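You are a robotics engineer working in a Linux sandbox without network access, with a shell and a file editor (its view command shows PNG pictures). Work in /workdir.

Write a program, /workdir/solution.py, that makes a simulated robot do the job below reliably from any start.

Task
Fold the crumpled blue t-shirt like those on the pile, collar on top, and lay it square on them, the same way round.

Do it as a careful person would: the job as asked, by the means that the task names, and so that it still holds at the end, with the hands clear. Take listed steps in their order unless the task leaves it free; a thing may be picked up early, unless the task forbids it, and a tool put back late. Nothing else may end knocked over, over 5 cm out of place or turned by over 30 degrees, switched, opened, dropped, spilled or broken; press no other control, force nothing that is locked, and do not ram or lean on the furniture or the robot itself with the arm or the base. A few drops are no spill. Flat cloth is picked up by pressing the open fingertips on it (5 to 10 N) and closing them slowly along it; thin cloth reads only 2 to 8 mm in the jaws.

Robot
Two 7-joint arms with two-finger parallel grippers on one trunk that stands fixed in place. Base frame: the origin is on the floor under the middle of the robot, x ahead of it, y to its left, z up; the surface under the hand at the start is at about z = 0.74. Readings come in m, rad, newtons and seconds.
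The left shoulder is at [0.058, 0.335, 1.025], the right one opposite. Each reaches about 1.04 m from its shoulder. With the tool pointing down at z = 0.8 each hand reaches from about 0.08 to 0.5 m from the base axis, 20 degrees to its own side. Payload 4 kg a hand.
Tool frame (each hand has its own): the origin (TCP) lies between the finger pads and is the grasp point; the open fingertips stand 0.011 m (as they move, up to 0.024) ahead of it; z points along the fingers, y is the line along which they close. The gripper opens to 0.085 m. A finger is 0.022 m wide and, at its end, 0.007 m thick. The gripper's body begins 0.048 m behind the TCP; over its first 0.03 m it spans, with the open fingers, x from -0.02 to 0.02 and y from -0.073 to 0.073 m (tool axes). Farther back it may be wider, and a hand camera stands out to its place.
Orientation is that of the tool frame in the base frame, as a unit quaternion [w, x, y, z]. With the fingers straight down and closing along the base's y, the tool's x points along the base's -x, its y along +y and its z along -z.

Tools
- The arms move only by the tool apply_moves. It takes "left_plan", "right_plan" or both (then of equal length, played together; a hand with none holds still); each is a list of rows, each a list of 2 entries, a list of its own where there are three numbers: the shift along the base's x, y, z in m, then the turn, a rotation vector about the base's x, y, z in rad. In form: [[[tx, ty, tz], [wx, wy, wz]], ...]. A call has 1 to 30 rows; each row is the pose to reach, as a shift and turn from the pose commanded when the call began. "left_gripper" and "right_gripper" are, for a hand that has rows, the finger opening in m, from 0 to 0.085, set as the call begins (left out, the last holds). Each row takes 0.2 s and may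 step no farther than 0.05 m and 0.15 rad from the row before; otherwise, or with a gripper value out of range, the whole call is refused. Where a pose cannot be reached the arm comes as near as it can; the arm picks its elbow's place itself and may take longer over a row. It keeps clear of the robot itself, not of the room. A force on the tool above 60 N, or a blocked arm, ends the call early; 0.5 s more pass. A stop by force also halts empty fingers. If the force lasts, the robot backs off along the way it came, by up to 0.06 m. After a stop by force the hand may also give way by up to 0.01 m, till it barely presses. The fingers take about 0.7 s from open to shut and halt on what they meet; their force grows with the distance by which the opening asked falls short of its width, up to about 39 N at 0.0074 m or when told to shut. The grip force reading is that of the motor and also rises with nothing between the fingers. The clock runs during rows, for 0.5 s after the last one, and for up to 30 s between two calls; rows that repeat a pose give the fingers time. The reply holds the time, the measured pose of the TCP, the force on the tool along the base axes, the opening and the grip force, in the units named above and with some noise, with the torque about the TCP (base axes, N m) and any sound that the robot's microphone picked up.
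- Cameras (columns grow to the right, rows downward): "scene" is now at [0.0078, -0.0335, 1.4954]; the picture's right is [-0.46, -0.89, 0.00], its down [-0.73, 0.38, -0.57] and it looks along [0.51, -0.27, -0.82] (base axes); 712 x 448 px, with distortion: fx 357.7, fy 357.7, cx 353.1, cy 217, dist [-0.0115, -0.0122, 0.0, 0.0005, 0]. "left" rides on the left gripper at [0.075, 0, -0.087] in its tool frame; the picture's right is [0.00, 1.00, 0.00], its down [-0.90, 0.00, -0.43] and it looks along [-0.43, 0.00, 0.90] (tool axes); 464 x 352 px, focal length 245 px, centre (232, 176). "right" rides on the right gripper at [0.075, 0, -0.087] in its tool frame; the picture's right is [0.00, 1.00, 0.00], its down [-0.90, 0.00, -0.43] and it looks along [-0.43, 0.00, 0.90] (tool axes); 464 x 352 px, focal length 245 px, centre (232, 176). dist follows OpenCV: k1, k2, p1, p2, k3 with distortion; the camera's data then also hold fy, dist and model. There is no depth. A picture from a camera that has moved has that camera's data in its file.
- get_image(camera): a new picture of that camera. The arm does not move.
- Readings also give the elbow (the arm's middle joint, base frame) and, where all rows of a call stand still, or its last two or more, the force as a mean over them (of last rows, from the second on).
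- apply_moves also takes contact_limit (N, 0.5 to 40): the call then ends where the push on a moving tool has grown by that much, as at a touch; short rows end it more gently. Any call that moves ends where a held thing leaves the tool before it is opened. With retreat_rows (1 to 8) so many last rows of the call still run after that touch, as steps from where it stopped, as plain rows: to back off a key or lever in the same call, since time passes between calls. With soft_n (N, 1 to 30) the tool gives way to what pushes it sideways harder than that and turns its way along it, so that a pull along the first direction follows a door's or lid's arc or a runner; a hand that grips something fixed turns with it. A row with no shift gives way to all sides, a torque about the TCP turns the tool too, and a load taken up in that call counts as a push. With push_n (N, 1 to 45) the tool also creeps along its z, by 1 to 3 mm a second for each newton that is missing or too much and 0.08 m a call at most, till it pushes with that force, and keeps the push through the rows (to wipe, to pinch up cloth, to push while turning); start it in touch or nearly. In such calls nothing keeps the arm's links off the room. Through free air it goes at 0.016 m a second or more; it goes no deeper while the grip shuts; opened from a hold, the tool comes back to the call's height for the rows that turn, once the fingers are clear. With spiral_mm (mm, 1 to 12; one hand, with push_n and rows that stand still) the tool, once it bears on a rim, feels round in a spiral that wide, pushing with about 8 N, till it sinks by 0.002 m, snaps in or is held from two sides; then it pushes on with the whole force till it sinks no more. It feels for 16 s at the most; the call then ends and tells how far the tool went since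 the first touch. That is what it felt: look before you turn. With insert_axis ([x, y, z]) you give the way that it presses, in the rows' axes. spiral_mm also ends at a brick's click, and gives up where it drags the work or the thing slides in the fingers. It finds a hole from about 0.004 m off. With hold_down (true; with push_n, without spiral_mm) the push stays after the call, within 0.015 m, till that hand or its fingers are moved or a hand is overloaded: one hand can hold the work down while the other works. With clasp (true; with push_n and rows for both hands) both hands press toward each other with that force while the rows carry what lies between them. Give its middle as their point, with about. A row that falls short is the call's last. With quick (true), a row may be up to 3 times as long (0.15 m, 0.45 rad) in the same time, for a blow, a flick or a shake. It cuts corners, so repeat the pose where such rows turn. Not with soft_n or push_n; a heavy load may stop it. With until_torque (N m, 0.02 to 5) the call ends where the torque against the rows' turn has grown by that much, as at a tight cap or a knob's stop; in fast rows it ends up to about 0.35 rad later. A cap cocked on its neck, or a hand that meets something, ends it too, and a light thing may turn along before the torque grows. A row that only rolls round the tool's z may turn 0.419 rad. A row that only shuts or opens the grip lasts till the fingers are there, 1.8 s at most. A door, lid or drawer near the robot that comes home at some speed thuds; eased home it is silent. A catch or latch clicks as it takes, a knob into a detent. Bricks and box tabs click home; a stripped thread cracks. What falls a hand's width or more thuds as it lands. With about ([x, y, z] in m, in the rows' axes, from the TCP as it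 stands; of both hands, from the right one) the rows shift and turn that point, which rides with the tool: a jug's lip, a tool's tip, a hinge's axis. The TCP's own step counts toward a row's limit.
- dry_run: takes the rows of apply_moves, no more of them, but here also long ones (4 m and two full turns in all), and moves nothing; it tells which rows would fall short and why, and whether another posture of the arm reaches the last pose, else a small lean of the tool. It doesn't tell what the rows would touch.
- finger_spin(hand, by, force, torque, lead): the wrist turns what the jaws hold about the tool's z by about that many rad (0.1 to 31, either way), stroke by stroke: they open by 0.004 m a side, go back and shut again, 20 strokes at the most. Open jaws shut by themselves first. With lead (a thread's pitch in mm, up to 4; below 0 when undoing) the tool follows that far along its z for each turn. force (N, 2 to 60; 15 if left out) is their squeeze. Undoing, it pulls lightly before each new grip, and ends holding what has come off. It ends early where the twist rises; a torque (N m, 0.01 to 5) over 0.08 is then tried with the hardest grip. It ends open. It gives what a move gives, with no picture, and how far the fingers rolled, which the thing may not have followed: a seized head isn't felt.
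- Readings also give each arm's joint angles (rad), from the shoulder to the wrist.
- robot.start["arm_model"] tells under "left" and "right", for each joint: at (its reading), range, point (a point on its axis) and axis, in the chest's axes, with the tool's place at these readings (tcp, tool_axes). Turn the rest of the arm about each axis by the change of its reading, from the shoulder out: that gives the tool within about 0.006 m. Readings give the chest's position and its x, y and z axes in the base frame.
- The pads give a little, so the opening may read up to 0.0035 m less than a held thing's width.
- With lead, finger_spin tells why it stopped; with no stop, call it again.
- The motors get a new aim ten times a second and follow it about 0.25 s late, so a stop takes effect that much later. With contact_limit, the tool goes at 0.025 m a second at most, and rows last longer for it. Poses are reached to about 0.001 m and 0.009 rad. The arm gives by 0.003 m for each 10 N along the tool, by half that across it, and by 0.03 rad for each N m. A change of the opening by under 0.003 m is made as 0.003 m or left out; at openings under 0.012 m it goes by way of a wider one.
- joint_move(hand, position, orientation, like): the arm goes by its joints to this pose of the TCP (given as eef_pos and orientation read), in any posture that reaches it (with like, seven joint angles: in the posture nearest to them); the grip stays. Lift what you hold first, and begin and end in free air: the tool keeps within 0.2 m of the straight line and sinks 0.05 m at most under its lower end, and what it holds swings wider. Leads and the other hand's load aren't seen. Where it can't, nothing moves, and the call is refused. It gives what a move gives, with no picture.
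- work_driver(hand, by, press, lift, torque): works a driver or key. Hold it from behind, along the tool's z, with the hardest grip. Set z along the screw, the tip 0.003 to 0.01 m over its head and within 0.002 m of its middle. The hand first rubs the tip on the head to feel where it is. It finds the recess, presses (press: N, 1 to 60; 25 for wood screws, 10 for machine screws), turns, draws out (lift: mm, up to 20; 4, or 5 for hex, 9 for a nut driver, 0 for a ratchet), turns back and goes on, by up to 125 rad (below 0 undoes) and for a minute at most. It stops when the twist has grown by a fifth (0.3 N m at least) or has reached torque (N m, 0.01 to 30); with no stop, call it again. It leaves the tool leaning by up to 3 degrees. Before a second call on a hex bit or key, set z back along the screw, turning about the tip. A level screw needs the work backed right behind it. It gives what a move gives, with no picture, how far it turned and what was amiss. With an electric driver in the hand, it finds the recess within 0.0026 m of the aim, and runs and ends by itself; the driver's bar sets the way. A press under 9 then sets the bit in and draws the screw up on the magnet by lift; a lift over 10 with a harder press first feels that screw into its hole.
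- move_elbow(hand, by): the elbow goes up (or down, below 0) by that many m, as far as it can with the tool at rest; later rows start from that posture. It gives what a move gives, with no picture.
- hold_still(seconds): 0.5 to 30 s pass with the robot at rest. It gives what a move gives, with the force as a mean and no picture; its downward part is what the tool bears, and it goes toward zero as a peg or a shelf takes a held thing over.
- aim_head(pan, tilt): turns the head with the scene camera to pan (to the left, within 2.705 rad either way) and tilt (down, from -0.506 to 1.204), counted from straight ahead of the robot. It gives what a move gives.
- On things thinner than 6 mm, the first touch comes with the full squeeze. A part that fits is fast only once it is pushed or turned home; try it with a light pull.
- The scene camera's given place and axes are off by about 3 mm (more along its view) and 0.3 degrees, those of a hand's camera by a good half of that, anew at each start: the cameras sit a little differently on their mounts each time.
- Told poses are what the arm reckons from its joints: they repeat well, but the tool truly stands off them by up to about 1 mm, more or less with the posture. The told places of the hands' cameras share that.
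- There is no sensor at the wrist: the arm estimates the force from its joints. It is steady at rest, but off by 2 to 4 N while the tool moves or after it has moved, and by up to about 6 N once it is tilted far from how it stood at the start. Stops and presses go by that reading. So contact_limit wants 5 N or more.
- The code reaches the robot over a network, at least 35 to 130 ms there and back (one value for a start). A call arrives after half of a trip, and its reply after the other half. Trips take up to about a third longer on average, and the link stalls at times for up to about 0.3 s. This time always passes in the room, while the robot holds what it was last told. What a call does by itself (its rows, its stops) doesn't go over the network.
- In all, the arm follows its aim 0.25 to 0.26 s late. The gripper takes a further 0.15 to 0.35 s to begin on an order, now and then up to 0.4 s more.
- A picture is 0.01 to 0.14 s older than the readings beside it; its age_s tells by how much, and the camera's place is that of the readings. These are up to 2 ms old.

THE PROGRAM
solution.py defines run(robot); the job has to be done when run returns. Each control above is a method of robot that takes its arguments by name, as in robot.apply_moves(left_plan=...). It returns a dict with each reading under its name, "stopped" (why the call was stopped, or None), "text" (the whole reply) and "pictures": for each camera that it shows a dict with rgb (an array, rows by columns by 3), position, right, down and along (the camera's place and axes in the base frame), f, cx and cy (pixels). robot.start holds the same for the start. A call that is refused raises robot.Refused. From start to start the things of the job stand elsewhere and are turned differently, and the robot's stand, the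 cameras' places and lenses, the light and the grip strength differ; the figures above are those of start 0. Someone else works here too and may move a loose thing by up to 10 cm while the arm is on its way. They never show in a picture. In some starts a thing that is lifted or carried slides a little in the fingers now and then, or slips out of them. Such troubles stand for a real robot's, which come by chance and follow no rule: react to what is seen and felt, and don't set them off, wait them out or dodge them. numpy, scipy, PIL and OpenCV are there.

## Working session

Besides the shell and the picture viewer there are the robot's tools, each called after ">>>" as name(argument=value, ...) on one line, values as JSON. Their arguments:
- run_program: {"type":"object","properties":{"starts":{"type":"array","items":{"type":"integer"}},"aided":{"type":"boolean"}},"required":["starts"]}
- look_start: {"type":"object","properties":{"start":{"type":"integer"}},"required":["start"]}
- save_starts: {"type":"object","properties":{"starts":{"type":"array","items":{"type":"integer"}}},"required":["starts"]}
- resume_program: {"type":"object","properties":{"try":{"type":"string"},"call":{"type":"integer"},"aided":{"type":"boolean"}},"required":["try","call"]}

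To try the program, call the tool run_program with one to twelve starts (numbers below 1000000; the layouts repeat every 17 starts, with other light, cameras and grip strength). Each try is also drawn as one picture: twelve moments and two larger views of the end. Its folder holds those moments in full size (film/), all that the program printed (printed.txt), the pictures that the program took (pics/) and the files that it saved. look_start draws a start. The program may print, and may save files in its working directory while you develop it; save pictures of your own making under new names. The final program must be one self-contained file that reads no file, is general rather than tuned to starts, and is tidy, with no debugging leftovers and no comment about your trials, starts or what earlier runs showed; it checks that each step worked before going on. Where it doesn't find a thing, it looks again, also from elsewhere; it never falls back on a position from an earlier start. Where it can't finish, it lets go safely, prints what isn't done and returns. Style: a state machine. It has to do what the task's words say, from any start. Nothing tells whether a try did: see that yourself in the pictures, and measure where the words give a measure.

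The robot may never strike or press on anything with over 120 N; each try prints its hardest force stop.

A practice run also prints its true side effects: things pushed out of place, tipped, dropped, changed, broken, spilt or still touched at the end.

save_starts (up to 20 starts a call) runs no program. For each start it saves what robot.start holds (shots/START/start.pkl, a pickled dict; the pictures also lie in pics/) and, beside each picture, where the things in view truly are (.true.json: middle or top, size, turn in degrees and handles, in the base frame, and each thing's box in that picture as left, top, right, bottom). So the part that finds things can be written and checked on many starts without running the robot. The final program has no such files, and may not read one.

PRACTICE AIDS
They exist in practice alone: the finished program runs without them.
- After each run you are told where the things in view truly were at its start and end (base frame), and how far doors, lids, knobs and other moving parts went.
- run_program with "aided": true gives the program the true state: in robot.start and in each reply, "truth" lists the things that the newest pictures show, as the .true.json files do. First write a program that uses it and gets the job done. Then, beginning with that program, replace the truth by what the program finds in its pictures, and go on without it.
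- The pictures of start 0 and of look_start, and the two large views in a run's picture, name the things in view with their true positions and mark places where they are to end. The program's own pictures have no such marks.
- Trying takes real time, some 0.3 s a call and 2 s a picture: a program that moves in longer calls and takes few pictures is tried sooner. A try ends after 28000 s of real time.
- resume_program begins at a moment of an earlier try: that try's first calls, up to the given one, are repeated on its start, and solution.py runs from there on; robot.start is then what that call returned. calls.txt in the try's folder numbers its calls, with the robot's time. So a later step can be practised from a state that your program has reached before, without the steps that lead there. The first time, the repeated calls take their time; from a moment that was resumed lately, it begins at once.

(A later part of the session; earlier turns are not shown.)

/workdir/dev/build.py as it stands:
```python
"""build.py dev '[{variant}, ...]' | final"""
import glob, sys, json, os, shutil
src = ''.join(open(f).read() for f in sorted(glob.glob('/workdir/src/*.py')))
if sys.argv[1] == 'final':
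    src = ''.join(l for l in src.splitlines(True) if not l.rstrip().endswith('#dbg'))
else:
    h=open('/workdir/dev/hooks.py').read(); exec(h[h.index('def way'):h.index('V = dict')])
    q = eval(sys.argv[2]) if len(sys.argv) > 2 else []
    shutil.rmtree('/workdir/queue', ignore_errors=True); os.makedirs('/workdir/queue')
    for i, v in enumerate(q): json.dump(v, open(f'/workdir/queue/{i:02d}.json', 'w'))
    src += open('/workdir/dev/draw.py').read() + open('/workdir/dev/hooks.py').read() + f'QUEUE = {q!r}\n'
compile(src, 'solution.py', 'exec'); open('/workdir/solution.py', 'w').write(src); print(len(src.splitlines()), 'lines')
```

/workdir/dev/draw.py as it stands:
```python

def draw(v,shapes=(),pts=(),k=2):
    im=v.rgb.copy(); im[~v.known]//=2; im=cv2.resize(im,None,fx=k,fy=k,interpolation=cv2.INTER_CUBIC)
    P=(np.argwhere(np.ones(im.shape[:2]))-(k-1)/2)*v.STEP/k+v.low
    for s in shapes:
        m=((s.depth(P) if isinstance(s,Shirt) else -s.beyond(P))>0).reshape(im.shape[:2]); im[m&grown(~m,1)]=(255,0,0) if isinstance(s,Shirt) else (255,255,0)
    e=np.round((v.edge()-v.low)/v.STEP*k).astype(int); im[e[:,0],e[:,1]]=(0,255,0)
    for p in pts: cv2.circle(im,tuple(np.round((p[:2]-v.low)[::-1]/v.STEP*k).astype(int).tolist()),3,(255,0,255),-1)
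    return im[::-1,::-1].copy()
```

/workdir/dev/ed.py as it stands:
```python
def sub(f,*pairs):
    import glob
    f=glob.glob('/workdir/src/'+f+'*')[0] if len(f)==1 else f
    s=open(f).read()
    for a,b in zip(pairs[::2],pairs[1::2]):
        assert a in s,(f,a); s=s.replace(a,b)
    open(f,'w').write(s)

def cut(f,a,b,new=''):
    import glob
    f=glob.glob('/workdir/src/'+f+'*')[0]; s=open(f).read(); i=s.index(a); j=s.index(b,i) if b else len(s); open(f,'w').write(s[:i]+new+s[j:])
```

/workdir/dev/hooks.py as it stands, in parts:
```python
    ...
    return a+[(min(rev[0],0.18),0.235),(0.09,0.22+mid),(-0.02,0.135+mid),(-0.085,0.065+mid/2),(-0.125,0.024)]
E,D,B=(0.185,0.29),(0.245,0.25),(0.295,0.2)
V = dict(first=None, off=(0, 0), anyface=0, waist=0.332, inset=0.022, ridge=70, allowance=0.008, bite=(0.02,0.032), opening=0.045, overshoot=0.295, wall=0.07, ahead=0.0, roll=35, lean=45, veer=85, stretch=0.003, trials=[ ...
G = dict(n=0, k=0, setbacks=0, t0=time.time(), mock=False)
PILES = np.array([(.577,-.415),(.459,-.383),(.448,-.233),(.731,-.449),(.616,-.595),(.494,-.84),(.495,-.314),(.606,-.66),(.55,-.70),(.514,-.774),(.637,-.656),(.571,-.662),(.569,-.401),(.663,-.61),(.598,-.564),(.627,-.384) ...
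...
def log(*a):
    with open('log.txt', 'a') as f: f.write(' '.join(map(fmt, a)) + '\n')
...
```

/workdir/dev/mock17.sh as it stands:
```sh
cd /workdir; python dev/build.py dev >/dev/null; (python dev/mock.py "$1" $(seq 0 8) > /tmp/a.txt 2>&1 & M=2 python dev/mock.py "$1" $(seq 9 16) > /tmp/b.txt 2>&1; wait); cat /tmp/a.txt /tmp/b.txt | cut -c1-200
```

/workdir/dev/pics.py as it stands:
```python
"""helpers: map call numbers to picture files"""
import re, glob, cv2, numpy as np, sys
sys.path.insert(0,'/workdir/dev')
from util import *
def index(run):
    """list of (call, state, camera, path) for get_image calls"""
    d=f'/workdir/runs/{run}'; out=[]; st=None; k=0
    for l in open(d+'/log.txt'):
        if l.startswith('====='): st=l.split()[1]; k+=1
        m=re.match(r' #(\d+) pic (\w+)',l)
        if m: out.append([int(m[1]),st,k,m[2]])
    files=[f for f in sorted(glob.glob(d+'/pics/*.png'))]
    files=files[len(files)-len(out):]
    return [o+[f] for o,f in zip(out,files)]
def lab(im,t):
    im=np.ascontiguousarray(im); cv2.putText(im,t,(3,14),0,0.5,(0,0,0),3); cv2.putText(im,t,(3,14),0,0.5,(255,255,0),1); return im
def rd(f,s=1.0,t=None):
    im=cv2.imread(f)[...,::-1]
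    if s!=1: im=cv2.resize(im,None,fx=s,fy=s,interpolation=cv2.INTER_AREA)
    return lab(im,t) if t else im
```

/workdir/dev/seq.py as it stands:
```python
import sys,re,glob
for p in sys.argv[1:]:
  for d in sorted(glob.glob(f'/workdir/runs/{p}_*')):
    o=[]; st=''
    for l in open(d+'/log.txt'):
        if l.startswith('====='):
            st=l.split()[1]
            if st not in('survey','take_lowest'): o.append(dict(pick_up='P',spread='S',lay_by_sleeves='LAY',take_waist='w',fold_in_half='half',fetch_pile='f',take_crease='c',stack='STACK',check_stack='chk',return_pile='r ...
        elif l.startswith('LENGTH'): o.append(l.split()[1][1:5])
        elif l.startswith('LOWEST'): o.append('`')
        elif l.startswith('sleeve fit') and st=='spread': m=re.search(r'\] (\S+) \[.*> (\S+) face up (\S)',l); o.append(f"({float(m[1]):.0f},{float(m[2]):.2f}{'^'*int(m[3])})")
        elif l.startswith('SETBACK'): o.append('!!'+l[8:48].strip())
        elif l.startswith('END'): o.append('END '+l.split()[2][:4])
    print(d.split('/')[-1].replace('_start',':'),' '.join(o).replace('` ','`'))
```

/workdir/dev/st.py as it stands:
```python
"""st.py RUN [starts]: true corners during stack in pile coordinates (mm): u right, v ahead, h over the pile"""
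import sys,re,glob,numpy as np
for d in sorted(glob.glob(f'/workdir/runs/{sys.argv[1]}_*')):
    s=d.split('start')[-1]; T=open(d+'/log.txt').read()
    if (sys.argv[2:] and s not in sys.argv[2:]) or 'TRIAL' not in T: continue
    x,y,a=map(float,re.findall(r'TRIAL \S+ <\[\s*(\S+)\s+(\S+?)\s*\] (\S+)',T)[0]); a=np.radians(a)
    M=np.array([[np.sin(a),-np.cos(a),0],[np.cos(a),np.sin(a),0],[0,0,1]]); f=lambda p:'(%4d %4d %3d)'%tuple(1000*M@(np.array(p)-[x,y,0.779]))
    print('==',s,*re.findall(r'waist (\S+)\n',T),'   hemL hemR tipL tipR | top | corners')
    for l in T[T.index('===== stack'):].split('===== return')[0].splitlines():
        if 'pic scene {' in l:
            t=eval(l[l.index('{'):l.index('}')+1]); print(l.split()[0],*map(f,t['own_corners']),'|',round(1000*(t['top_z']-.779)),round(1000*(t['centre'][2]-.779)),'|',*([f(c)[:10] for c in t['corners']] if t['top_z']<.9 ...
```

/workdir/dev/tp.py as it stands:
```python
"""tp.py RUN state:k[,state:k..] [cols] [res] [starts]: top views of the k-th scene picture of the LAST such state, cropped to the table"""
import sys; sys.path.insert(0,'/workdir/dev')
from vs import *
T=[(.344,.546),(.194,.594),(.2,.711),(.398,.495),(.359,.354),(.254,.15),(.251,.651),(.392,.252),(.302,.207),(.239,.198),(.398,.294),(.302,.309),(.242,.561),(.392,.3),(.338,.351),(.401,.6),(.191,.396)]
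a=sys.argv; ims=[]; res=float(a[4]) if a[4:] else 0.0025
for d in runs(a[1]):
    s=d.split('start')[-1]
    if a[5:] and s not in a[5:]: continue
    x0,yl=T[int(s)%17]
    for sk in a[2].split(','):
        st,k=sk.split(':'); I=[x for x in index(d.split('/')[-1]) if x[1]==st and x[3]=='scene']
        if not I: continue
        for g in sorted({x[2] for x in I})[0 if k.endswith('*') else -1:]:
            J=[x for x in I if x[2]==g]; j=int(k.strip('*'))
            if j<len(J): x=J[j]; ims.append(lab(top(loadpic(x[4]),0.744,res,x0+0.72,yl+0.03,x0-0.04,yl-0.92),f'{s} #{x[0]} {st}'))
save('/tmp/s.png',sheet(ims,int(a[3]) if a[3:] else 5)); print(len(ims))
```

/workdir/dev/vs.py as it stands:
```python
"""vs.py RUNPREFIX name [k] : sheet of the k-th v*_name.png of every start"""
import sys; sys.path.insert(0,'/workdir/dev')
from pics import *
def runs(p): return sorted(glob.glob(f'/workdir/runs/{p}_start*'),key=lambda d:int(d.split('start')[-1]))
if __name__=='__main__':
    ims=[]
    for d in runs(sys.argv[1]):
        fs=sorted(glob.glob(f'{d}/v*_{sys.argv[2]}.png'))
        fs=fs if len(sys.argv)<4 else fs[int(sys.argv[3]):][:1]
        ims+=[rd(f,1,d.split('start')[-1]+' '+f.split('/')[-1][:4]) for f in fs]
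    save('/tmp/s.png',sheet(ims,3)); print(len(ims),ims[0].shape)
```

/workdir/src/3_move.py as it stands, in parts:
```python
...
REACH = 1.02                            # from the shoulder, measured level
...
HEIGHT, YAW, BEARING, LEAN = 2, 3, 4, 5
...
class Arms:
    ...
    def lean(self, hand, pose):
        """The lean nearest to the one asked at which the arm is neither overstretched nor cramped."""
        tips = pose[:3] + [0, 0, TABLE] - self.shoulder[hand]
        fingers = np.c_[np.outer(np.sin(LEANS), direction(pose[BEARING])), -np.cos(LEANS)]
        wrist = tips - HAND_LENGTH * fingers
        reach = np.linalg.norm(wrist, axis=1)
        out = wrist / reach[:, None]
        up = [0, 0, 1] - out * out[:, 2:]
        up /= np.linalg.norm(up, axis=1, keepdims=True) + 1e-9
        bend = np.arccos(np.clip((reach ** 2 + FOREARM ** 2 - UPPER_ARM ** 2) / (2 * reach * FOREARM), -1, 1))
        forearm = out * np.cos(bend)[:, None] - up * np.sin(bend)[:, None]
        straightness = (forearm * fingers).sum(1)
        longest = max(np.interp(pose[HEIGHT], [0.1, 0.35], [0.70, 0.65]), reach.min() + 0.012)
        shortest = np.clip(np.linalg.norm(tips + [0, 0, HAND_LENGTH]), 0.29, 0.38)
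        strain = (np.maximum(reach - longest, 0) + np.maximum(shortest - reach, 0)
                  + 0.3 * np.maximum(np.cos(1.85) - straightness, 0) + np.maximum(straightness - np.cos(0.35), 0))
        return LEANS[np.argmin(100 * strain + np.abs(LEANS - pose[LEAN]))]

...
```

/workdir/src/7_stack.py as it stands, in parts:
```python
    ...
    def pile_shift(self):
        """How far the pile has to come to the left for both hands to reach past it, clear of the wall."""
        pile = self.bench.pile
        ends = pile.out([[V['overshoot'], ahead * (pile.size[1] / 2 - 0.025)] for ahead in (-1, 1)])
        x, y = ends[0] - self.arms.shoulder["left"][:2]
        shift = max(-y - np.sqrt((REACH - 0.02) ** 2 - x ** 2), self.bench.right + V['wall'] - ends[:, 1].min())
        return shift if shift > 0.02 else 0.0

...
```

```bash
cd /workdir && python - <<'E'
import sys; sys.path.insert(0,'dev')
from ed import *
sub('3',"""longest = max(np.interp(pose[HEIGHT], [0.1, 0.35], [0.70, 0.65]), reach.min() + 0.012)""","""longest = max(np.interp(pose[HEIGHT], [0.1, 0.35], [0.70, 0.65]), np.clip(0.70, *reach.min() + [0.012, 0.075]))""")
sub('7',"(REACH - 0.02) ** 2","(REACH - 0.06) ** 2")
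E
bash dev/mock17.sh "dict(setbacks=0,trials=[way(B)],roll=35,lean=35)"
```

```text
START 0 time 209 last return_pile returnr
START 1 time 204 last return_pile take_lr
     stack SILL<5cm 0.008 80 right
     stack ARMS<5cm 0.009 81 [1, 1]
START 2 time 226 last return_pile take_lr fetch_r take_cr stackr stackr stackr returnr
     survey HEAD 0.034 14 right
     fold_in_half ARMS<5cm 0.044 66 [0, 2]
     stack ERR 0.015 88 ('right', array([0.61, 0.15, 0.92]), array([ 0.76,  1.27,  1.03,  0.03, -0.97,  1.81, -2.29]))
     stack SILL<5cm 0.042 94 right
START 3 time 224 last return_pile returnr returnr returnr returnr
     return_pile ERR 0.01 94 ('right', array([ 0.68, -0.05,  1.05]), array([ 0.64,  1.13,  0.56,  0.03, -0.05,  1.97,  0.67]))
START 4 time 214 last return_pile returnr
take_crease: the shirt is not folded at its waist
START 5 time 153 last take_crease surveyr
     fetch_pile WALL<5cm 0.015 70 [ 0.46 -1.02  0.78  0.02]
START 6 time 216 last return_pile take_lr take_cr stackr stackr returnr
     stack SILL<5cm 0.028 87 right
START 7 time 214 last return_pile returnr
START 8 time 211 last return_pile fold_il
START 9 time 212 last return_pile
START 10 time 222 last return_pile take_cr stackr stackr returnr
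START 11 time 210 last return_pile
START 12 time 204 last return_pile
     stack SILL<5cm 0.008 80 right
START 13 time 217 last return_pile take_cr returnr
START 14 time 210 last return_pile
START 15 time 213 last return_pile take_lr take_cr returnr
     fetch_pile WALL<5cm 0.011 68 [ 0.66 -0.56  0.84  0.02]
     stack SILL<5cm 0.033 83 right
START 16 time 204 last return_pile
     lay_by_sleeves BACK 0.011 45 left
```

```bash
cd /workdir && python - <<'E'
s=open('dev/hooks.py').read()
s=s.replace("E,D,B=(0.185,0.29),(0.245,0.25),(0.295,0.2)\n","E,D,B=(0.185,0.29),(0.245,0.25),(0.295,0.2)\nN=[(-.097,.525),(-.087,.477),(-.01,.457),(.05,.36),(.065,.34),(.125,.325),(.175,.24),(.10,.22),(-.02,.125),(-.085,.06),(-.128,.024)]\n")
s=s.replace("overshoot=0.295","overshoot=0.245").replace("roll=35, lean=45","roll=35, lean=35")
open('dev/hooks.py','w').write(s)
E
bash dev/mock17.sh "dict(setbacks=0,trials=[N,way(E,-0.28),way(D),way(E)])"
```

```text
START 0 time 238 last return_pile take_cr
START 1 time 235 last return_pile take_lr
     stack SILL<5cm 0.012 86 right
START 2 time 246 last return_pile take_lr fetch_r stackr returnr
     survey HEAD 0.034 14 right
     fold_in_half ARMS<5cm 0.027 66 [0, 2]
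     stack SILL<5cm 0.037 93 right
START 3 time 247 last return_pile stackr returnr
     stack ARMS<5cm 0.018 81 [3, 2]
START 4 time 239 last return_pile
START 5 time 248 last return_pile surveyr fold_il
     fetch_pile WALL<5cm 0.015 70 [ 0.46 -1.02  0.84  0.02]
START 6 time 234 last return_pile take_lr
     stack SILL<5cm 0.034 87 right
START 7 time 240 last return_pile
START 8 time 239 last return_pile fold_il
START 9 time 241 last return_pile
START 10 time 241 last return_pile
START 11 time 240 last return_pile fold_il
START 12 time 232 last return_pile
     stack SILL<5cm 0.01 86 right
START 13 time 242 last return_pile returnr
START 14 time 238 last return_pile fold_il
START 15 time 237 last return_pile take_lr
     fetch_pile WALL<5cm 0.011 68 [ 0.66 -0.56  0.84  0.02]
     stack SILL<5cm 0.035 87 right
START 16 time 233 last return_pile
     lay_by_sleeves BACK 0.011 45 left
```

```bash
cd /workdir && python dev/build.py dev "[dict(limit=4200,setbacks=2,trials=t,ridge=r) for t,r in [([N,way(D),way(E,-0.28),way(E)],70),([way(E),way(D,-0.28),way(E,-0.28),N],55),([N,way(E),way(D,-0.28),way(D)],70),([N,way(E),way(D),way(E,-0.28)],55)]*3]"
```

```text
1325 lines
```

>>> run_program(starts=[34,35,37,38,40,41,42,43,44,45,48,49], aided=true)

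```text
start 34: the program ran to its end; ended at 323 s after 209 calls; force stops 0; side effects: none; picture: runs/015_start34/film.png
truly, at the start (base frame, m): blue work t-shirt middle [0.508, -0.066, 0.782], its own corners (two of the hem, then the upper outer ends) [[0.439, -0.111, 0.741], [0.535, -0.095, 0.799], [0.455, -0.18, 0.741], [0.476, -0.05, 0.741]], the middle of its top edge [0.515, -0.151, 0.742], 14% lying open; folded blue t-shirt middle [0.577, -0.415, 0.769], turned -79.0 degrees; folded blue t-shirt middle [0.581, -0.414, 0.749], turned -82.0 degrees
truly, at the end (base frame, m): blue work t-shirt middle [0.733, 0.154, 0.746], its own corners (two of the hem, then the upper outer ends) [[0.394, 0.389, 0.742], [0.422, -0.099, 0.743], [0.838, -0.166, 0.764], [0.851, 0.476, 0.771]], the middle of its top edge [0.767, 0.147, 0.746], 73% lying open

start 35: the program ran to its end; ended at 349 s after 219 calls; force stops 0; side effects: none; picture: runs/015_start35/film.png
truly, at the start (base frame, m): blue work t-shirt middle [0.431, -0.024, 0.782], its own corners (two of the hem, then the upper outer ends) [[0.358, -0.064, 0.741], [0.455, -0.055, 0.799], [0.369, -0.134, 0.741], [0.4, -0.006, 0.741]], the middle of its top edge [0.431, -0.11, 0.742], 14% lying open; folded blue t-shirt middle [0.459, -0.383, 0.769], turned -86.0 degrees; folded blue t-shirt middle [0.464, -0.387, 0.749], turned -89.0 degrees
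truly, at the end (base frame, m): blue work t-shirt middle [0.524, 0.105, 0.748], its own corners (two of the hem, then the upper outer ends) [[0.762, -0.038, 0.744], [0.303, -0.028, 0.742], [0.29, 0.031, 0.745], [0.754, 0.059, 0.75]], the middle of its top edge [0.529, -0.081, 0.742], 48% lying open

start 37: the program ran to its end; ended at 346 s after 220 calls; force stops 0; side effects: none; picture: runs/015_start37/film.png
truly, at the start (base frame, m): blue work t-shirt middle [0.56, -0.129, 0.782], its own corners (two of the hem, then the upper outer ends) [[0.512, -0.197, 0.741], [0.596, -0.146, 0.799], [0.553, -0.255, 0.741], [0.525, -0.127, 0.741]], the middle of its top edge [0.598, -0.206, 0.742], 14% lying open; folded blue t-shirt middle [0.731, -0.449, 0.769], turned -93.0 degrees; folded blue t-shirt middle [0.736, -0.461, 0.749], turned -96.0 degrees
truly, at the end (base frame, m): blue work t-shirt middle [0.635, -0.456, 0.788], its own corners (two of the hem, then the upper outer ends) [[0.513, -0.495, 0.767], [0.64, -0.355, 0.789], [0.737, -0.362, 0.78], [0.731, -0.507, 0.792]], the middle of its top edge [0.858, -0.484, 0.781], 29% lying open

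start 38: the program ran to its end; ended at 266 s after 167 calls; force stops 0; side effects: none; picture: runs/015_start38/film.png
truly, at the start (base frame, m): blue work t-shirt middle [0.536, -0.217, 0.782], its own corners (two of the hem, then the upper outer ends) [[0.472, -0.269, 0.741], [0.566, -0.243, 0.799], [0.496, -0.335, 0.741], [0.503, -0.205, 0.741]], the middle of its top edge [0.552, -0.301, 0.742], 14% lying open; folded blue t-shirt middle [0.616, -0.595, 0.769], turned -84.0 degrees; folded blue t-shirt middle [0.621, -0.597, 0.749], turned -87.0 degrees
truly, at the end (base frame, m): blue work t-shirt middle [0.599, -0.607, 0.791], its own corners (two of the hem, then the upper outer ends) [[0.752, -0.534, 0.784], [0.745, -0.634, 0.781], [0.649, -0.532, 0.78], [0.653, -0.653, 0.791]], the middle of its top edge [0.774, -0.586, 0.781], 27% lying open

start 40: the program ran to its end; ended at 291 s after 180 calls; force stops 0; side effects: shirt pile was pushed out of place; work shirt is still touched; picture: runs/015_start40/film.png
truly, at the start (base frame, m): blue work t-shirt middle [0.393, 0.118, 0.782], its own corners (two of the hem, then the upper outer ends) [[0.314, 0.094, 0.741], [0.41, 0.082, 0.799], [0.31, 0.024, 0.741], [0.367, 0.141, 0.741]], the middle of its top edge [0.375, 0.034, 0.742], 14% lying open; folded blue t-shirt middle [0.495, -0.314, 0.769], turned -91.0 degrees; folded blue t-shirt middle [0.5, -0.324, 0.749], turned -93.0 degrees
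truly, at the end (base frame, m): blue work t-shirt middle [0.513, -0.285, 0.982], its own corners (two of the hem, then the upper outer ends) [[0.473, 0.006, 0.742], [0.48, -0.399, 0.854], [0.49, -0.339, 1.364], [0.703, -0.336, 0.741]], the middle of its top edge [0.484, -0.29, 1.01], 16% lying open
stack: row 1 steps farther than a row can; nothing moved

start 41: the program ran to its end; ended at 274 s after 164 calls; force stops 0; side effects: none; picture: runs/015_start41/film.png
truly, at the start (base frame, m): blue work t-shirt middle [0.561, -0.313, 0.782], its own corners (two of the hem, then the upper outer ends) [[0.494, -0.362, 0.741], [0.589, -0.34, 0.799], [0.514, -0.43, 0.741], [0.528, -0.299, 0.741]], the middle of its top edge [0.572, -0.398, 0.742], 14% lying open
truly, at the end (base frame, m): blue work t-shirt middle [0.51, -0.685, 0.789], its own corners (two of the hem, then the upper outer ends) [[0.447, -0.744, 0.794], [0.497, -0.623, 0.785], [0.57, -0.591, 0.78], [0.621, -0.704, 0.789]], the middle of its top edge [0.713, -0.726, 0.781], 28% lying open

start 42: the program ran to its end; ended at 380 s after 231 calls; force stops 0; side effects: shirt pile was pushed out of place; picture: runs/015_start42/film.png
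truly, at the start (base frame, m): blue work t-shirt middle [0.493, -0.332, 0.782], its own corners (two of the hem, then the upper outer ends) [[0.416, -0.364, 0.741], [0.514, -0.366, 0.799], [0.421, -0.435, 0.741], [0.464, -0.312, 0.741]], the middle of its top edge [0.484, -0.418, 0.742], 14% lying open; folded blue t-shirt middle [0.559, -0.724, 0.769], turned -96.0 degrees; folded blue t-shirt middle [0.562, -0.737, 0.749], turned -99.0 degrees
truly, at the end (base frame, m): blue work t-shirt middle [0.477, -0.358, 0.794], its own corners (two of the hem, then the upper outer ends) [[0.382, -0.392, 0.796], [0.472, -0.27, 0.781], [0.56, -0.273, 0.788], [0.595, -0.403, 0.796]], the middle of its top edge [0.674, -0.428, 0.793], 28% lying open
raise_shirt: stopped in row 6 (right hand): the held thing left the tool; the commanded pose is now the measured one
take_lowest: stopped in row 7 (left hand): the held thing left the tool; the commanded pose is now the measured one

start 43: the program ran to its end; ended at 204 s after 120 calls; force stops 0; side effects: shirt pile was pushed out of place; work shirt is still touched; picture: runs/015_start43/film.png
truly, at the start (base frame, m): blue work t-shirt middle [0.372, -0.434, 0.782], its own corners (two of the hem, then the upper outer ends) [[0.307, -0.485, 0.741], [0.401, -0.461, 0.799], [0.33, -0.552, 0.741], [0.339, -0.422, 0.741]], the middle of its top edge [0.387, -0.519, 0.742], 14% lying open
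truly, at the end (base frame, m): blue work t-shirt middle [0.561, -0.356, 0.852], its own corners (two of the hem, then the upper outer ends) [[0.723, -0.073, 0.742], [0.335, -0.241, 0.793], [0.533, -0.604, 1.079], [0.704, -0.184, 0.741]], the middle of its top edge [0.538, -0.501, 0.836], 35% lying open; folded blue t-shirt middle [0.506, -0.292, 0.769], turned -80.0 degrees; folded blue t-shirt middle [0.508, -0.296, 0.749], turned -82.0 degrees
take_crease: the halved shirt does not lie face up
raise_shirt: a hand fell short of its aim
raise_shirt: a hand fell short of its aim

start 44: the program ran to its end; ended at 274 s after 169 calls; force stops 0; side effects: none; picture: runs/015_start44/film.png
truly, at the start (base frame, m): blue work t-shirt middle [0.584, -0.244, 0.782], its own corners (two of the hem, then the upper outer ends) [[0.518, -0.294, 0.741], [0.612, -0.271, 0.799], [0.539, -0.362, 0.741], [0.55, -0.231, 0.741]], the middle of its top edge [0.596, -0.329, 0.742], 14% lying open; folded blue t-shirt middle [0.637, -0.656, 0.769], turned -87.0 degrees; folded blue t-shirt middle [0.642, -0.661, 0.749], turned -90.0 degrees
truly, at the end (base frame, m): blue work t-shirt middle [0.601, -0.658, 0.792], its own corners (two of the hem, then the upper outer ends) [[0.723, -0.612, 0.784], [0.671, -0.667, 0.785], [0.663, -0.584, 0.78], [0.683, -0.701, 0.787]], the middle of its top edge [0.802, -0.658, 0.781], 30% lying open

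start 45: the program ran to its end; ended at 260 s after 166 calls; force stops 0; side effects: shirt pile was pushed out of place; picture: runs/015_start45/film.png
truly, at the start (base frame, m): blue work t-shirt middle [0.425, -0.253, 0.782], its own corners (two of the hem, then the upper outer ends) [[0.358, -0.302, 0.741], [0.453, -0.28, 0.799], [0.378, -0.369, 0.741], [0.392, -0.239, 0.741]], the middle of its top edge [0.436, -0.338, 0.742], 14% lying open; folded blue t-shirt middle [0.571, -0.662, 0.769], turned -89.0 degrees; folded blue t-shirt middle [0.577, -0.669, 0.749], turned -91.0 degrees
truly, at the end (base frame, m): blue work t-shirt middle [0.528, -0.309, 0.79], its own corners (two of the hem, then the upper outer ends) [[0.685, -0.24, 0.781], [0.659, -0.322, 0.781], [0.557, -0.251, 0.78], [0.578, -0.304, 0.8]], the middle of its top edge [0.706, -0.308, 0.782], 29% lying open

start 48: the program ran to its end; ended at 333 s after 214 calls; force stops 0; side effects: shirt pile was pushed out of place; picture: runs/015_start48/film.png
truly, at the start (base frame, m): blue work t-shirt middle [0.536, -0.19, 0.782], its own corners (two of the hem, then the upper outer ends) [[0.457, -0.216, 0.741], [0.554, -0.225, 0.799], [0.456, -0.287, 0.741], [0.509, -0.167, 0.741]], the middle of its top edge [0.52, -0.274, 0.742], 14% lying open; folded blue t-shirt middle [0.598, -0.564, 0.769], turned -97.0 degrees; folded blue t-shirt middle [0.602, -0.576, 0.749], turned -99.0 degrees
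truly, at the end (base frame, m): blue work t-shirt middle [0.515, -0.334, 0.787], its own corners (two of the hem, then the upper outer ends) [[0.339, -0.423, 0.724], [0.371, -0.279, 0.741], [0.629, -0.259, 0.78], [0.621, -0.328, 0.801]], the middle of its top edge [0.76, -0.366, 0.781], 33% lying open
take_waist: a side does not lie open

start 49: the program ran to its end; ended at 329 s after 209 calls; force stops 0; side effects: shirt pile was pushed out of place; work shirt is still touched; picture: runs/015_start49/film.png
truly, at the start (base frame, m): blue work t-shirt middle [0.596, 0.064, 0.782], its own corners (two of the hem, then the upper outer ends) [[0.54, 0.003, 0.741], [0.629, 0.043, 0.799], [0.574, -0.059, 0.741], [0.561, 0.071, 0.741]], the middle of its top edge [0.624, -0.017, 0.742], 14% lying open; folded blue t-shirt middle [0.627, -0.383, 0.769], turned -92.0 degrees; folded blue t-shirt middle [0.632, -0.394, 0.749], turned -94.0 degrees
truly, at the end (base frame, m): blue work t-shirt middle [0.798, 0.186, 0.757], its own corners (two of the hem, then the upper outer ends) [[0.837, 0.461, 0.766], [0.788, 0.381, 0.747], [0.76, 0.06, 0.756], [0.598, 0.141, 0.741]], the middle of its top edge [0.875, -0.094, 0.742], 35% lying open; folded blue t-shirt middle [0.626, -0.267, 0.769], turned -90.0 degrees; folded blue t-shirt middle [0.631, -0.279, 0.749], turned -92.0 degrees
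take_crease: the halved shirt does not lie face up
pick_up: the fingers caught no cloth
```

```bash
cd /workdir && python dev/seq.py 015 && python dev/st.py 015; python dev/vs.py 015 stacked
```

```text
015:34 P raise_shirt `.396 `.714 S (-167,0.10) P raise_shirt `.758 ``.688 S (124,0.35) P raise_shirt `.575 ``.737 S (-122,0.71^) P raise_shirt `.706 S (-129,0.78) LAY w END 4313
015:35 P raise_shirt `.363 `.697 S (-108,0.38^) P raise_shirt '''.746 S (-124,0.38^) P raise_shirt `.676 S (128,0.73^) P raise_shirt `.682 S (131,0.83) LAY w half f END 4348
015:37 P raise_shirt `.407 `.711 S (110,0.36) P raise_shirt ``.758 S (131,0.83) LAY w half f c STACK chk ret END 4262
015:38 P raise_shirt `.452 `.726 S (136,0.75) LAY w half f c STACK chk ret END 3728
015:40 P raise_shirt `.376 `.743 S (140,0.84) LAY w half f c STACK !!row 1 steps farther than a row can; noth recover raise_shirt `.493 `.743 S (-137,0.81) LAY w END 4263
015:41 P raise_shirt `.421 `.727 S (140,0.91) LAY w half f c STACK chk ret END 3969
015:42 P raise_shirt `.422 `.702 S (118,0.44) P raise_shirt !!stopped in row 6 (right hand): the held recover P raise_shirt ``.665 !!stopped in row 7 (left hand): the held t recover raise_shirt `.644 `.692 S (126,0.83) LAY w half f c STACK chk END 4642
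015:43 P raise_shirt `.507 `.731 S (139,0.76) LAY w half f c !!the halved shirt does not lie face up recover P raise_shirt !!a hand fell short of its aim recover raise_shirt !!a hand fell short of its aim END 2706
015:44 P raise_shirt `.415 `.766 S (136,0.91) LAY w half f c STACK chk ret END 3626
015:45 P raise_shirt `.410 ``.745 S (139,0.82) LAY w half f c STACK chk END 4274
015:48 P raise_shirt `.399 ``.745 S (-128,0.62) LAY w !!a side does not lie open recover P raise_shirt `.720 S (-136,0.90) LAY w half f c STACK chk END 4400
015:49 P raise_shirt `.394 `.722 S (109,0.47) P raise_shirt `.725 S (132,0.80) LAY w half f c !!the halved shirt does not lie face up recover P P raise_shirt `.434 `.731 S (-100,0.36) P raise_shirt END 4229
== 37 0.3379    hemL hemR tipL tipR | top | corners
#162 (-568 -110  84) (-429 -147 -37) (-326 -191 -38) (-330  -66 210) | 417 183 |
#164 ( -97 -218 203) ( -94  -96  26) ( -44  -18  22) (-125   19 327) | 529 305 |
#166 (  64 -215 -36) (-104  -93   2) ( -47  -13   1) ( 135   24  46) | 245 75 |
#168 (  55 -217 -37) (-106  -94   2) ( -48  -13   1) (  58   19  20) | 58 14 | (-124  109 (-130 -180 ( 117 -241 ( 107  167
#172 (-176 -171 113) (-106  -94   2) ( -47  -13   1) (-153   20 226) | 436 211 |
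#174 (  75 -194  14) ( -92  -93   4) ( -44  -12   1) ( 160   25  91) | 295 103 |
#176 (  61 -197  -3) ( -93  -93   2) ( -44  -12   1) (  55   19  21) | 48 12 | (-121  108 (-125 -180 ( 134 -270 ( 139  147
#180 (-162 -164 105) ( -93  -92   2) ( -44  -12   1) (-150   20 227) | 436 210 |
#182 (  87 -194   8) ( -77  -91  15) ( -43  -11   1) ( 195   24  61) | 255 79 |
#184 (  77 -196   3) ( -83  -96   6) ( -43  -11   1) (  68   18  15) | 46 12 | (-122  109 (-126 -180 ( 140 -285 ( 108  171
#188 (-312 -174 103) (-244  -68 -38) (-200    8 -32) (-325   23 227) | 436 205 |
#190 (  92 -195  -2) ( -72  -85  11) ( -75   11   1) ( 160   25  90) | 295 99 |
#192 (  80 -198 -12) ( -75  -87  11) ( -76   11   1) (  68   19  14) | 47 10 | (-120  108 (-125 -179 ( 149 -279 ( 141  140
#196 (  80 -198 -12) ( -74  -86  10) ( -76   11   1) (  68   19  14) | 47 10 | (-120  109 (-126 -183 ( 149 -279 ( 141  140
#208 (  80 -198 -12) ( -74  -86  10) ( -76   11   1) (  68   19  14) | 47 10 | (-120  109 (-125 -183 ( 149 -279 ( 141  140
== 38 0.3324    hemL hemR tipL tipR | top | corners
#115 (-225   52 331) (-219   61  52) (-305   17 -38) (-332   66 354) | 427 235 |
#117 (-106  151 452) (-105  143 172) ( -74   60  46) (-102   39 458) | 546 352 |
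#119 ( 165  142 155) (  49  128  12) ( -54   45   6) ( 171   31 161) | 257 97 |
#121 ( -64  138   5) (  16  119   8) ( -55   46   1) ( -61   28  18) | 55 15 | ( 138  157 (-140  130 (-127 -172 (  95 -162
#125 (-141  149 346) (-160  143  72) ( -55   46   1) (-148   27 243) | 450 250 |
#127 ( 168  142 204) (  41  129   3) ( -41   52   2) ( 169   23  98) | 308 130 |
#129 ( -59  141   5) (  36  131   2) ( -41   52   1) (  50   31  14) | 49 12 | ( 151  152 (-133  134 (-125 -171 ( 127 -163
#133 (-142  150 345) (-159  144  71) ( -42   51   1) (-143   36 237) | 450 248 |
#135 ( 224  144 165) (  48  116   4) ( -17   53   3) ( 208   28  55) | 268 102 |
#137 ( -56  142   5) (  45  119   4) ( -20   54   1) (  55   35  13) | 40 12 | ( 144  152 (-131  135 (-122 -171 ( 144 -166
#141 (-316  152 345) (-328  142  71) (-262   59 -38) (-327   39 239) | 449 247 |
#143 ( 163  144 201) (  46  128   2) ( -65   40   5) ( 160   32  91) | 308 128 |
#145 ( -57  142   5) (  42  129   2) ( -65   40   1) (  54   35  12) | 51 13 | ( 139  153 (-132  135 (-124 -172 ( 123 -166
#149 ( -56  142   4) (  43  129   2) ( -65   40   1) (  54   35  12) | 50 13 | ( 139  153 (-137  133 (-121 -173 ( 124 -167
#161 ( -56  142   4) (  43  129   2) ( -65   40   1) (  54   35  12) | 50 12 | ( 139  153 (-144  130 (-121 -173 ( 124 -167
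== 41 0.3188    hemL hemR tipL tipR | top | corners
#112 (-484   71 131) (-394  -23 -37) (-355  -82 -35) (-337   65 233) | 420 194 |
#114 (-133 -112 245) ( -92  -64  51) ( -29  -41  18) (-124   28 341) | 532 311 |
#116 (  92 -111  33) ( -45  -60  28) ( -35  -41   1) ( 150   31  58) | 247 76 |
#118 (  65 -111  22) ( -52  -60  16) ( -35  -41   1) (  37   30  11) | 67 19 | ( 115  151 (-126  115 (-128 -177 ( 135 -220
#122 (-159 -104 146) ( -60  -60  20) ( -36  -40   2) (-162   35 245) | 439 216 |
#124 ( 121 -115  15) ( -31  -69  17) ( -34  -41   1) ( 206   37  71) | 257 84 |
#126 ( 104 -112  13) ( -33  -69  13) ( -34  -41   1) (  41   29  12) | 52 15 | ( 121  152 (-124  115 (-127 -176 ( 142 -242
#130 (-335 -109 143) (-256  -75 -37) (-197  -21 -34) (-331   36 241) | 439 211 |
#132 ( 125 -122  19) ( -38  -96   6) ( -76  -28   1) ( 155   36 104) | 297 104 |
#134 ( 109 -124  13) ( -38  -96   6) ( -76  -28   1) (  23   34  21) | 48 13 | ( 118  150 (-124  116 (-124 -177 ( 144 -249
#138 (-168 -112 137) ( -52  -91   7) ( -76  -28   1) (-156   36 243) | 439 213 |
#140 ( 109 -130  16) ( -27  -98   9) ( -67  -26   2) ( 159   36 105) | 297 102 |
#142 (  93 -135  15) ( -30  -97   6) ( -67  -26   1) (  41   33  13) | 48 13 | ( 119  138 (-124  115 (-122 -176 ( 142 -245
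#146 (  93 -135  15) ( -30  -97   6) ( -67  -26   1) (  42   33  13) | 48 12 | ( 120  138 (-120  117 (-130 -167 ( 144 -244
#158 (  93 -135  15) ( -30  -97   6) ( -67  -26   1) (  42   33  13) | 48 12 | ( 120  138 (-120  117 (-130 -167 ( 144 -244
== 42 0.311    hemL hemR tipL tipR | top | corners
#191 (-519   88 136) (-398   36 -37) (-385  -83 -36) (-368   99 237) | 419 192 |
#193 (-155 -143 249) (-118  -52  48) ( -13  -25  24) (-137   41 346) | 531 307 |
#195 (  60 -127  35) ( -90  -45   7) (  -9  -23   1) ( 141   40  58) | 247 77 |
#197 (  34 -127  26) ( -91  -47   2) (  -9  -23   1) (  42   55  20) | 62 22 | (-130  115 (-124 -176 ( 106 -228 ( 105  142
#201 (-162 -120 145) ( -92  -45   2) (  -9  -22   1) (-171   46 245) | 437 212 |
#203 (  90 -129  30) ( -60  -62  11) (  -9  -22   1) ( 145   46 106) | 298 106 |
#205 (  72 -133  18) ( -64  -63   1) (  -9  -22   1) (  56   47  25) | 56 18 | (-123  107 (-121 -176 ( 121 -239 ( 106  153
#209 (-348 -126 142) (-289  -56 -37) (-194  -11 -30) (-350   39 243) | 436 205 |
#211 ( 114 -142  14) ( -49  -79  19) ( -71   -2  11) ( 191   42  72) | 257 80 |
#213 (  82 -143  16) ( -58  -82   6) ( -72   -1   9) (  58   45  20) | 51 15 | (-123  108 (-120 -175 ( 129 -263 ( 106  152
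#217 (-166 -129 133) ( -67  -72   2) ( -73   -1  11) (-168   46 237) | 436 208 |
#219 (  91 -158  24) ( -53  -85  15) ( -63    0  12) ( 192   45  68) | 257 80 |
#221 (  70 -163  17) ( -59  -87   2) ( -66    1   9) (  58   49  17) | 49 15 | (-123  108 (-118 -174 ( 125 -255 ( 105  151
#225 (  71 -163  17) ( -59  -87   2) ( -66    0   9) (  58   49  17) | 49 15 | (-118  110 (-115 -174 ( 127 -255 ( 108  151
== 44 0.3193    hemL hemR tipL tipR | top | corners
#116 (-261   10 303) (-289   47  31) (-336  -36 -38) (-315   34 220) | 419 220 |
#118 ( -94  105 436) (-141   74 161) ( -80   56  45) (-109   62 346) | 554 347 |
#120 ( 167   97 143) (  30   73  31) ( -49   42   3) ( 139   52  52) | 258 94 |
#122 ( -43  101   5) (  14   78   6) ( -52   41   1) (  40   59  14) | 51 15 | ( 137  164 (-129  158 (-126 -179 ( 106 -182
#126 (-134  102 339) (-154   64  65) ( -57   40   2) (-154   68 243) | 456 249 |
#128 ( 232   96 151) (  57   46  28) ( -41   40   3) ( 201   59  57) | 263 99 |
#130 ( -39   96   6) (  39   49   7) ( -42   40   1) (  51   57   9) | 43 13 | ( 156  158 (-116  165 (-123 -178 ( 143 -176
#134 (-299  104 337) (-324   57  65) (-277   64 -38) (-316   68 243) | 455 246 |
#136 ( 177   99 192) (  29   46  16) ( -73   29   1) ( 154   62  96) | 306 128 |
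#138 ( -38   97   6) (  25   46   6) ( -74   29   1) (  50   55   8) | 49 14 | ( 132  170 (-123  158 (-122 -178 ( 136 -179
#142 (-132  103 335) (-166   52  66) ( -89   27   1) (-150   66 239) | 453 246 |
#144 ( 176   97 191) (  26   43  22) ( -64   38   1) ( 151   60  95) | 305 126 |
#146 ( -38   97   6) (  17   46   6) ( -65   38   1) (  51   56   7) | 51 14 | ( 144  162 (-122  160 (-122 -179 ( 131 -177
#150 ( -36   97   5) (  17   45   6) ( -65   38   1) (  52   56   7) | 49 13 | ( 145  162 (-143  149 (-128 -170 ( 132 -177
#162 ( -36   97   5) (  17   45   6) ( -65   38   1) (  52   56   7) | 49 13 | ( 145  162 (-146  149 (-129 -171 ( 132 -177
== 45 0.3363    hemL hemR tipL tipR | top | corners
#125 (-196   81 333) (-194   70  24) (-324  -11 -38) (-320  108 226) | 421 226 |
#127 (-100  144 460) (-100  137 147) ( -82   27  40) (-115   29 345) | 549 349 |
#130 ( 158  139 165) (  41  122   2) ( -59   17   7) ( 148   24  55) | 260 100 |
#132 ( -62  140   2) (  40  123   2) ( -60   18   1) (  42   31   9) | 66 13 | ( 144  128 (-122  147 (-129 -185 ( 110 -179
#136 (-144  143 354) (-139  130  48) ( -61   19   1) (-149   31 243) | 451 253 |
#138 ( 229  139 172) (  40  113  11) ( -41   13   1) ( 206   26  66) | 270 107 |
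#140 ( -59  140   2) (  35  113   2) ( -40   13   1) (  10   23  20) | 38 11 | ( 145  132 (-123  144 (-124 -185 ( 140 -189
#144 (-314  144 354) (-318  129  47) (-259   34 -38) (-316   33 249) | 453 251 |
#146 ( 169  139 204) (  17  103   7) ( -66    1   1) ( 167   26 103) | 306 134 |
#148 ( -59  135   2) (  14  103   2) ( -66    1   1) (  -4   25  22) | 42 11 | ( 141  133 (-117  147 (-126 -184 ( 131 -196
#152 (-140  140 348) (-147  119  42) ( -68    1   1) (-144   29 249) | 448 251 |
#154 ( 175  137 201) (  25  102  11) ( -52    2   1) ( 175   26 105) | 304 133 |
#156 ( -59  131   1) (  21  102   2) ( -52    2   1) (   0   22  20) | 40 11 | ( 144  134 (-116  148 (-125 -183 ( 138 -194
#160 ( -59  131   2) (  21  102   2) ( -52    2   1) (   1   21  21) | 39 11 | ( 144  134 (-140  131 (-125 -182 ( 139 -194
== 48 0.3259    hemL hemR tipL tipR | top | corners
#173 (-603 -118  81) (-457  -17 -37) (-372  -98 -29) (-355   20 233) | 419 192 |
#175 ( -88 -225 194) (-127 -141  41) ( -66  -14  24) (-130   45 348) | 533 310 |
#177 ( 117 -241 -53) ( -91 -157   9) ( -71   -9   1) ( 138   30  69) | 250 78 |
#179 ( 129 -232 -100) ( -93 -155   3) ( -71   -9   1) (  11   19  13) | 62 10 | (-137  140 ( -73 -231 ( 133 -244 ( 102  174
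#183 (-156 -232 101) (-120 -159   2) ( -71   -9   1) (-168   41 259) | 439 217 |
#185 ( 144 -252 -28) ( -46 -195 -30) ( -70   -1   1) ( 152   33 121) | 299 106 |
#187 ( 141 -252 -83) ( -51 -189 -33) ( -70   -1   1) (  10   16  13) | 60 8 | (-132  139 (-117 -185 ( 151 -261 ( 136  152
#191 (-298 -263 107) (-308 -150 -37) (-253    0 -28) (-347   34 265) | 439 212 |
#193 ( 221 -256 -64) ( -21 -237 -32) ( -73   27   1) ( 199   33  87) | 258 79 |
#195 ( 143 -286 -98) ( -39 -230 -37) ( -73   25   1) (   9   23  19) | 51 4 | (-134  137 (-114 -183 ( 140 -295 ( 136  159
#199 (-154 -241  96) ( -93 -198 -37) ( -73   26   1) (-172   30 263) | 438 212 |
#201 ( 149 -250 -53) ( -13 -227 -37) ( -65   26   2) ( 203   38  85) | 259 80 |
#203 ( 133 -243 -53) ( -14 -228 -38) ( -65   25   1) (   2   25  22) | 54 9 | (-134  136 (-126 -168 ( 136 -275 ( 143  157
#207 ( 132 -242 -55) ( -14 -228 -38) ( -65   25   1) (   3   25  21) | 54 8 | (-133  139 (-117 -174 ( 137 -274 ( 142  157
4 (324, 524, 3)
```

View /tmp/s.png

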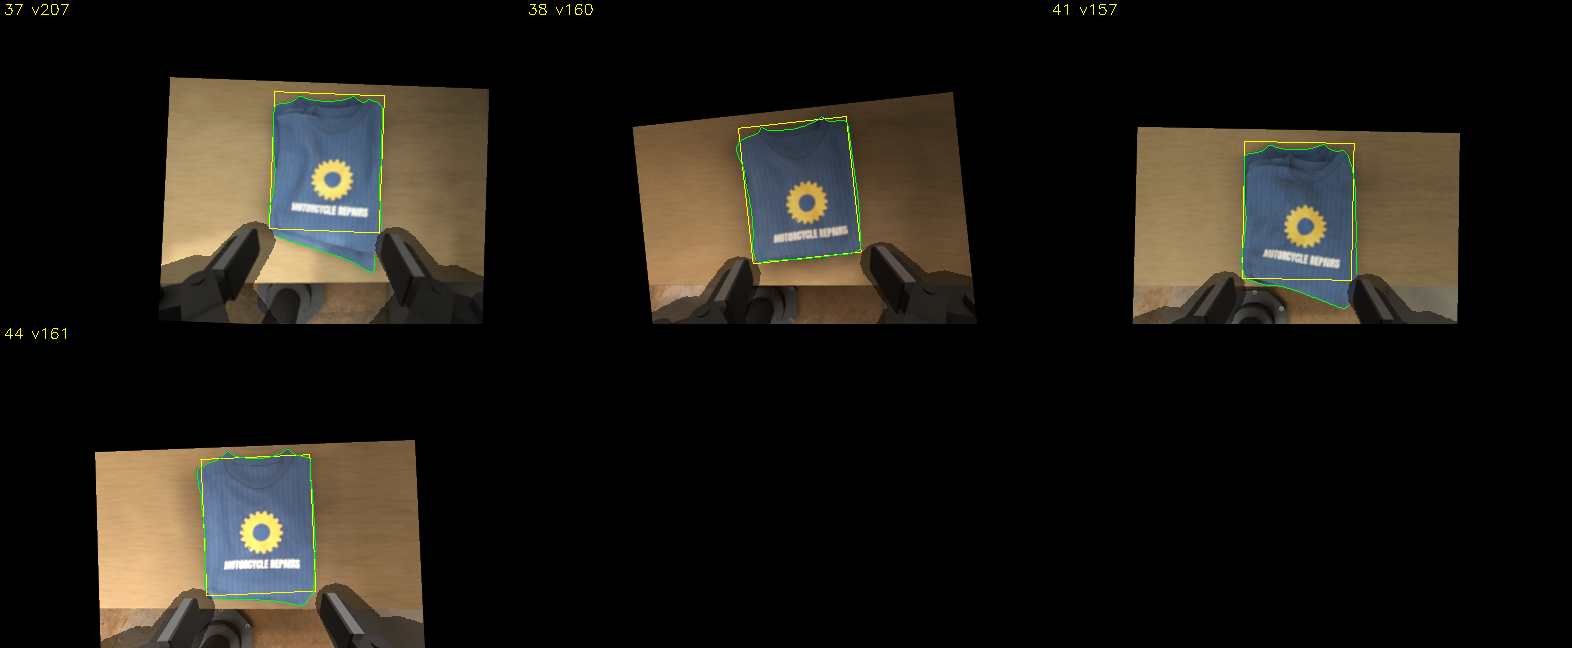

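```bash
cd /workdir && cat > dev/cr.py <<'E'
"""where the hem lies at the crease pinch"""
import sys,glob,re,ast,numpy as np
for d in sorted(sum([glob.glob(f'runs/{r}_start*') for r in sys.argv[1:]],[])):
    L=open(d+'/log.txt').read().split('=====')
    for k,b in enumerate(L):
        if not b.startswith(' take_crease') or 'HALF' not in b: continue
        tr=ast.literal_eval(re.search(r'pic scene (\{.*\})',b).group(1))
        m=re.search(r'HALF <\[(.*?)\] (\S+) .*?> <\[(.*?)\] (\S+) .*waist (\S+)',b)
        o=np.array(m.group(3).split(),float); a=np.radians(float(m.group(4))); M=np.array([[np.sin(a),-np.cos(a)],[np.cos(a),np.sin(a)]])
        f=lambda p:((np.array(p)[...,:2]-o)@M.T*1000).round().astype(int)
        last=[l for l in b.splitlines() if 'apply_moves' in l][-1]
        H=re.findall(r'\| \[(.*?)\] F\[(.*?)\] w(\S+)',last); T=[np.array(h[0].split(),float) for h in H]
        c=f(tr['own_corners']); r=f(T[1]); hem=c[:2][np.argsort(c[:2,0])]
        at=np.interp(r[0],hem[:,0],hem[:,1])
        nxt=L[k+1] if k+1<len(L) else ''
        ws=re.findall(r' w(\S+)',nxt)[:8]
        t2=re.search(r'pic scene (\{.*\})',nxt); z=[p[2] for p in ast.literal_eval(t2.group(1))['own_corners'][:2]] if t2 else ''
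        print(d[5:],'waist',m.group(5),'hem',hem.tolist(),'pinch',r,'inside hem by',round(at-r[1]),'z',T[1][2],'w',[h[2] for h in H],ws[1::2],'hem z',z)
E
python dev/cr.py 014 015
```

```text
014_start18 waist 0.3263 hem [[-251, 307], [208, 311]] pinch [-143  291] inside hem by 17 z 0.007 w ['0.0064', '0.0077'] ['0.0061', '0.0061', '0.0051', '0.0051'] hem z [1.113, 0.85]
014_start20 waist 0.3085 hem [[-235, 288], [200, 285]] pinch [-144  307] inside hem by -20 z 0.006 w ['0.0072', '0.0048'] ['0.0068', '0.0068', '0.0048', '0.0044'] hem z [0.964, 0.753]
014_start21 waist 0.3128 hem [[-205, 235], [235, 276]] pinch [-142  304] inside hem by -63 z 0.007 w ['0.0048', '0.0043'] ['0.0043', '0.0043', '0.0043', '0.0041'] hem z [1.108, 0.839]
014_start23 waist 0.3204 hem [[-256, 304], [213, 302]] pinch [-143  297] inside hem by 7 z 0.007 w ['0.0036', '0.0056'] ['0.0036', '0.0036', '0.0036', '0.0036'] hem z [1.09, 0.859]
014_start29 waist 0.3232 hem [[-243, 306], [239, 315]] pinch [-144  293] inside hem by 15 z 0.006 w ['0.0088', '0.0064'] ['0.008', '0.008', '0.006', '0.0044'] hem z [1.108, 0.848]
014_start33 waist 0.3138 hem [[-239, 307], [221, 289]] pinch [-145  303] inside hem by 0 z 0.007 w ['0.0072', '0.0072'] ['0.0064', '0.0064', '0.0052', '0.0052'] hem z [1.121, 0.834]
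015_start37 waist 0.3379 hem [[-226, 309], [202, 295]] pinch [-148  279] inside hem by 27 z 0.009 w ['0.0056', '0.0017'] ['0.0031', '0.0031', '0.0031', '0.0031'] hem z [0.864, 0.742]
015_start38 waist 0.3324 hem [[-224, 294], [211, 306]] pinch [-144  279] inside hem by 17 z 0.011 w ['0.0065', '0.0053'] ['0.0065', '0.006', '0.006', '0.006'] hem z [1.111, 0.832]
015_start40 waist 0.3154 hem [[-232, 309], [241, 314]] pinch [-143  281] inside hem by 29 z 0.011 w ['0.002', '0.0064'] ['0.002', '0.002', '0.002', '0.002'] hem z [0.756, 0.754]
015_start41 waist 0.3188 hem [[-113, 284], [216, 313]] pinch [-144  287] inside hem by -3 z 0.012 w ['0.0035', '0.0023'] ['0.0035', '0.0035', '0.0035', '0.0032'] hem z [0.91, 0.742]
015_start42 waist 0.311 hem [[-227, 306], [251, 315]] pinch [-146  278] inside hem by 30 z 0.01 w ['0.0045', '0.0033'] ['0.0045', '0.0045', '0.0039', '0.0039'] hem z [0.915, 0.742]
015_start44 waist 0.3193 hem [[-243, 293], [194, 303]] pinch [-142  284] inside hem by 11 z 0.009 w ['0.0036', '0.0072'] ['0.0036', '0.0036', '0.0032', '0.0032'] hem z [1.083, 0.81]
015_start45 waist 0.3363 hem [[-235, 307], [229, 317]] pinch [-143  279] inside hem by 30 z 0.008 w ['0.0072', '0.0076'] ['0.0065', '0.0065', '0.0048', '0.0056'] hem z [1.112, 0.803]
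015_start48 waist 0.3259 hem [[-260, 305], [205, 292]] pinch [-144  290] inside hem by 12 z 0.009 w ['0.0044', '0.006'] ['0.004', '0.004', '0.004', '0.004'] hem z [0.861, 0.742]
```

```bash
cd /workdir && python dev/tp.py 015 take_crease:0 5 0.002
```

```text
10
```

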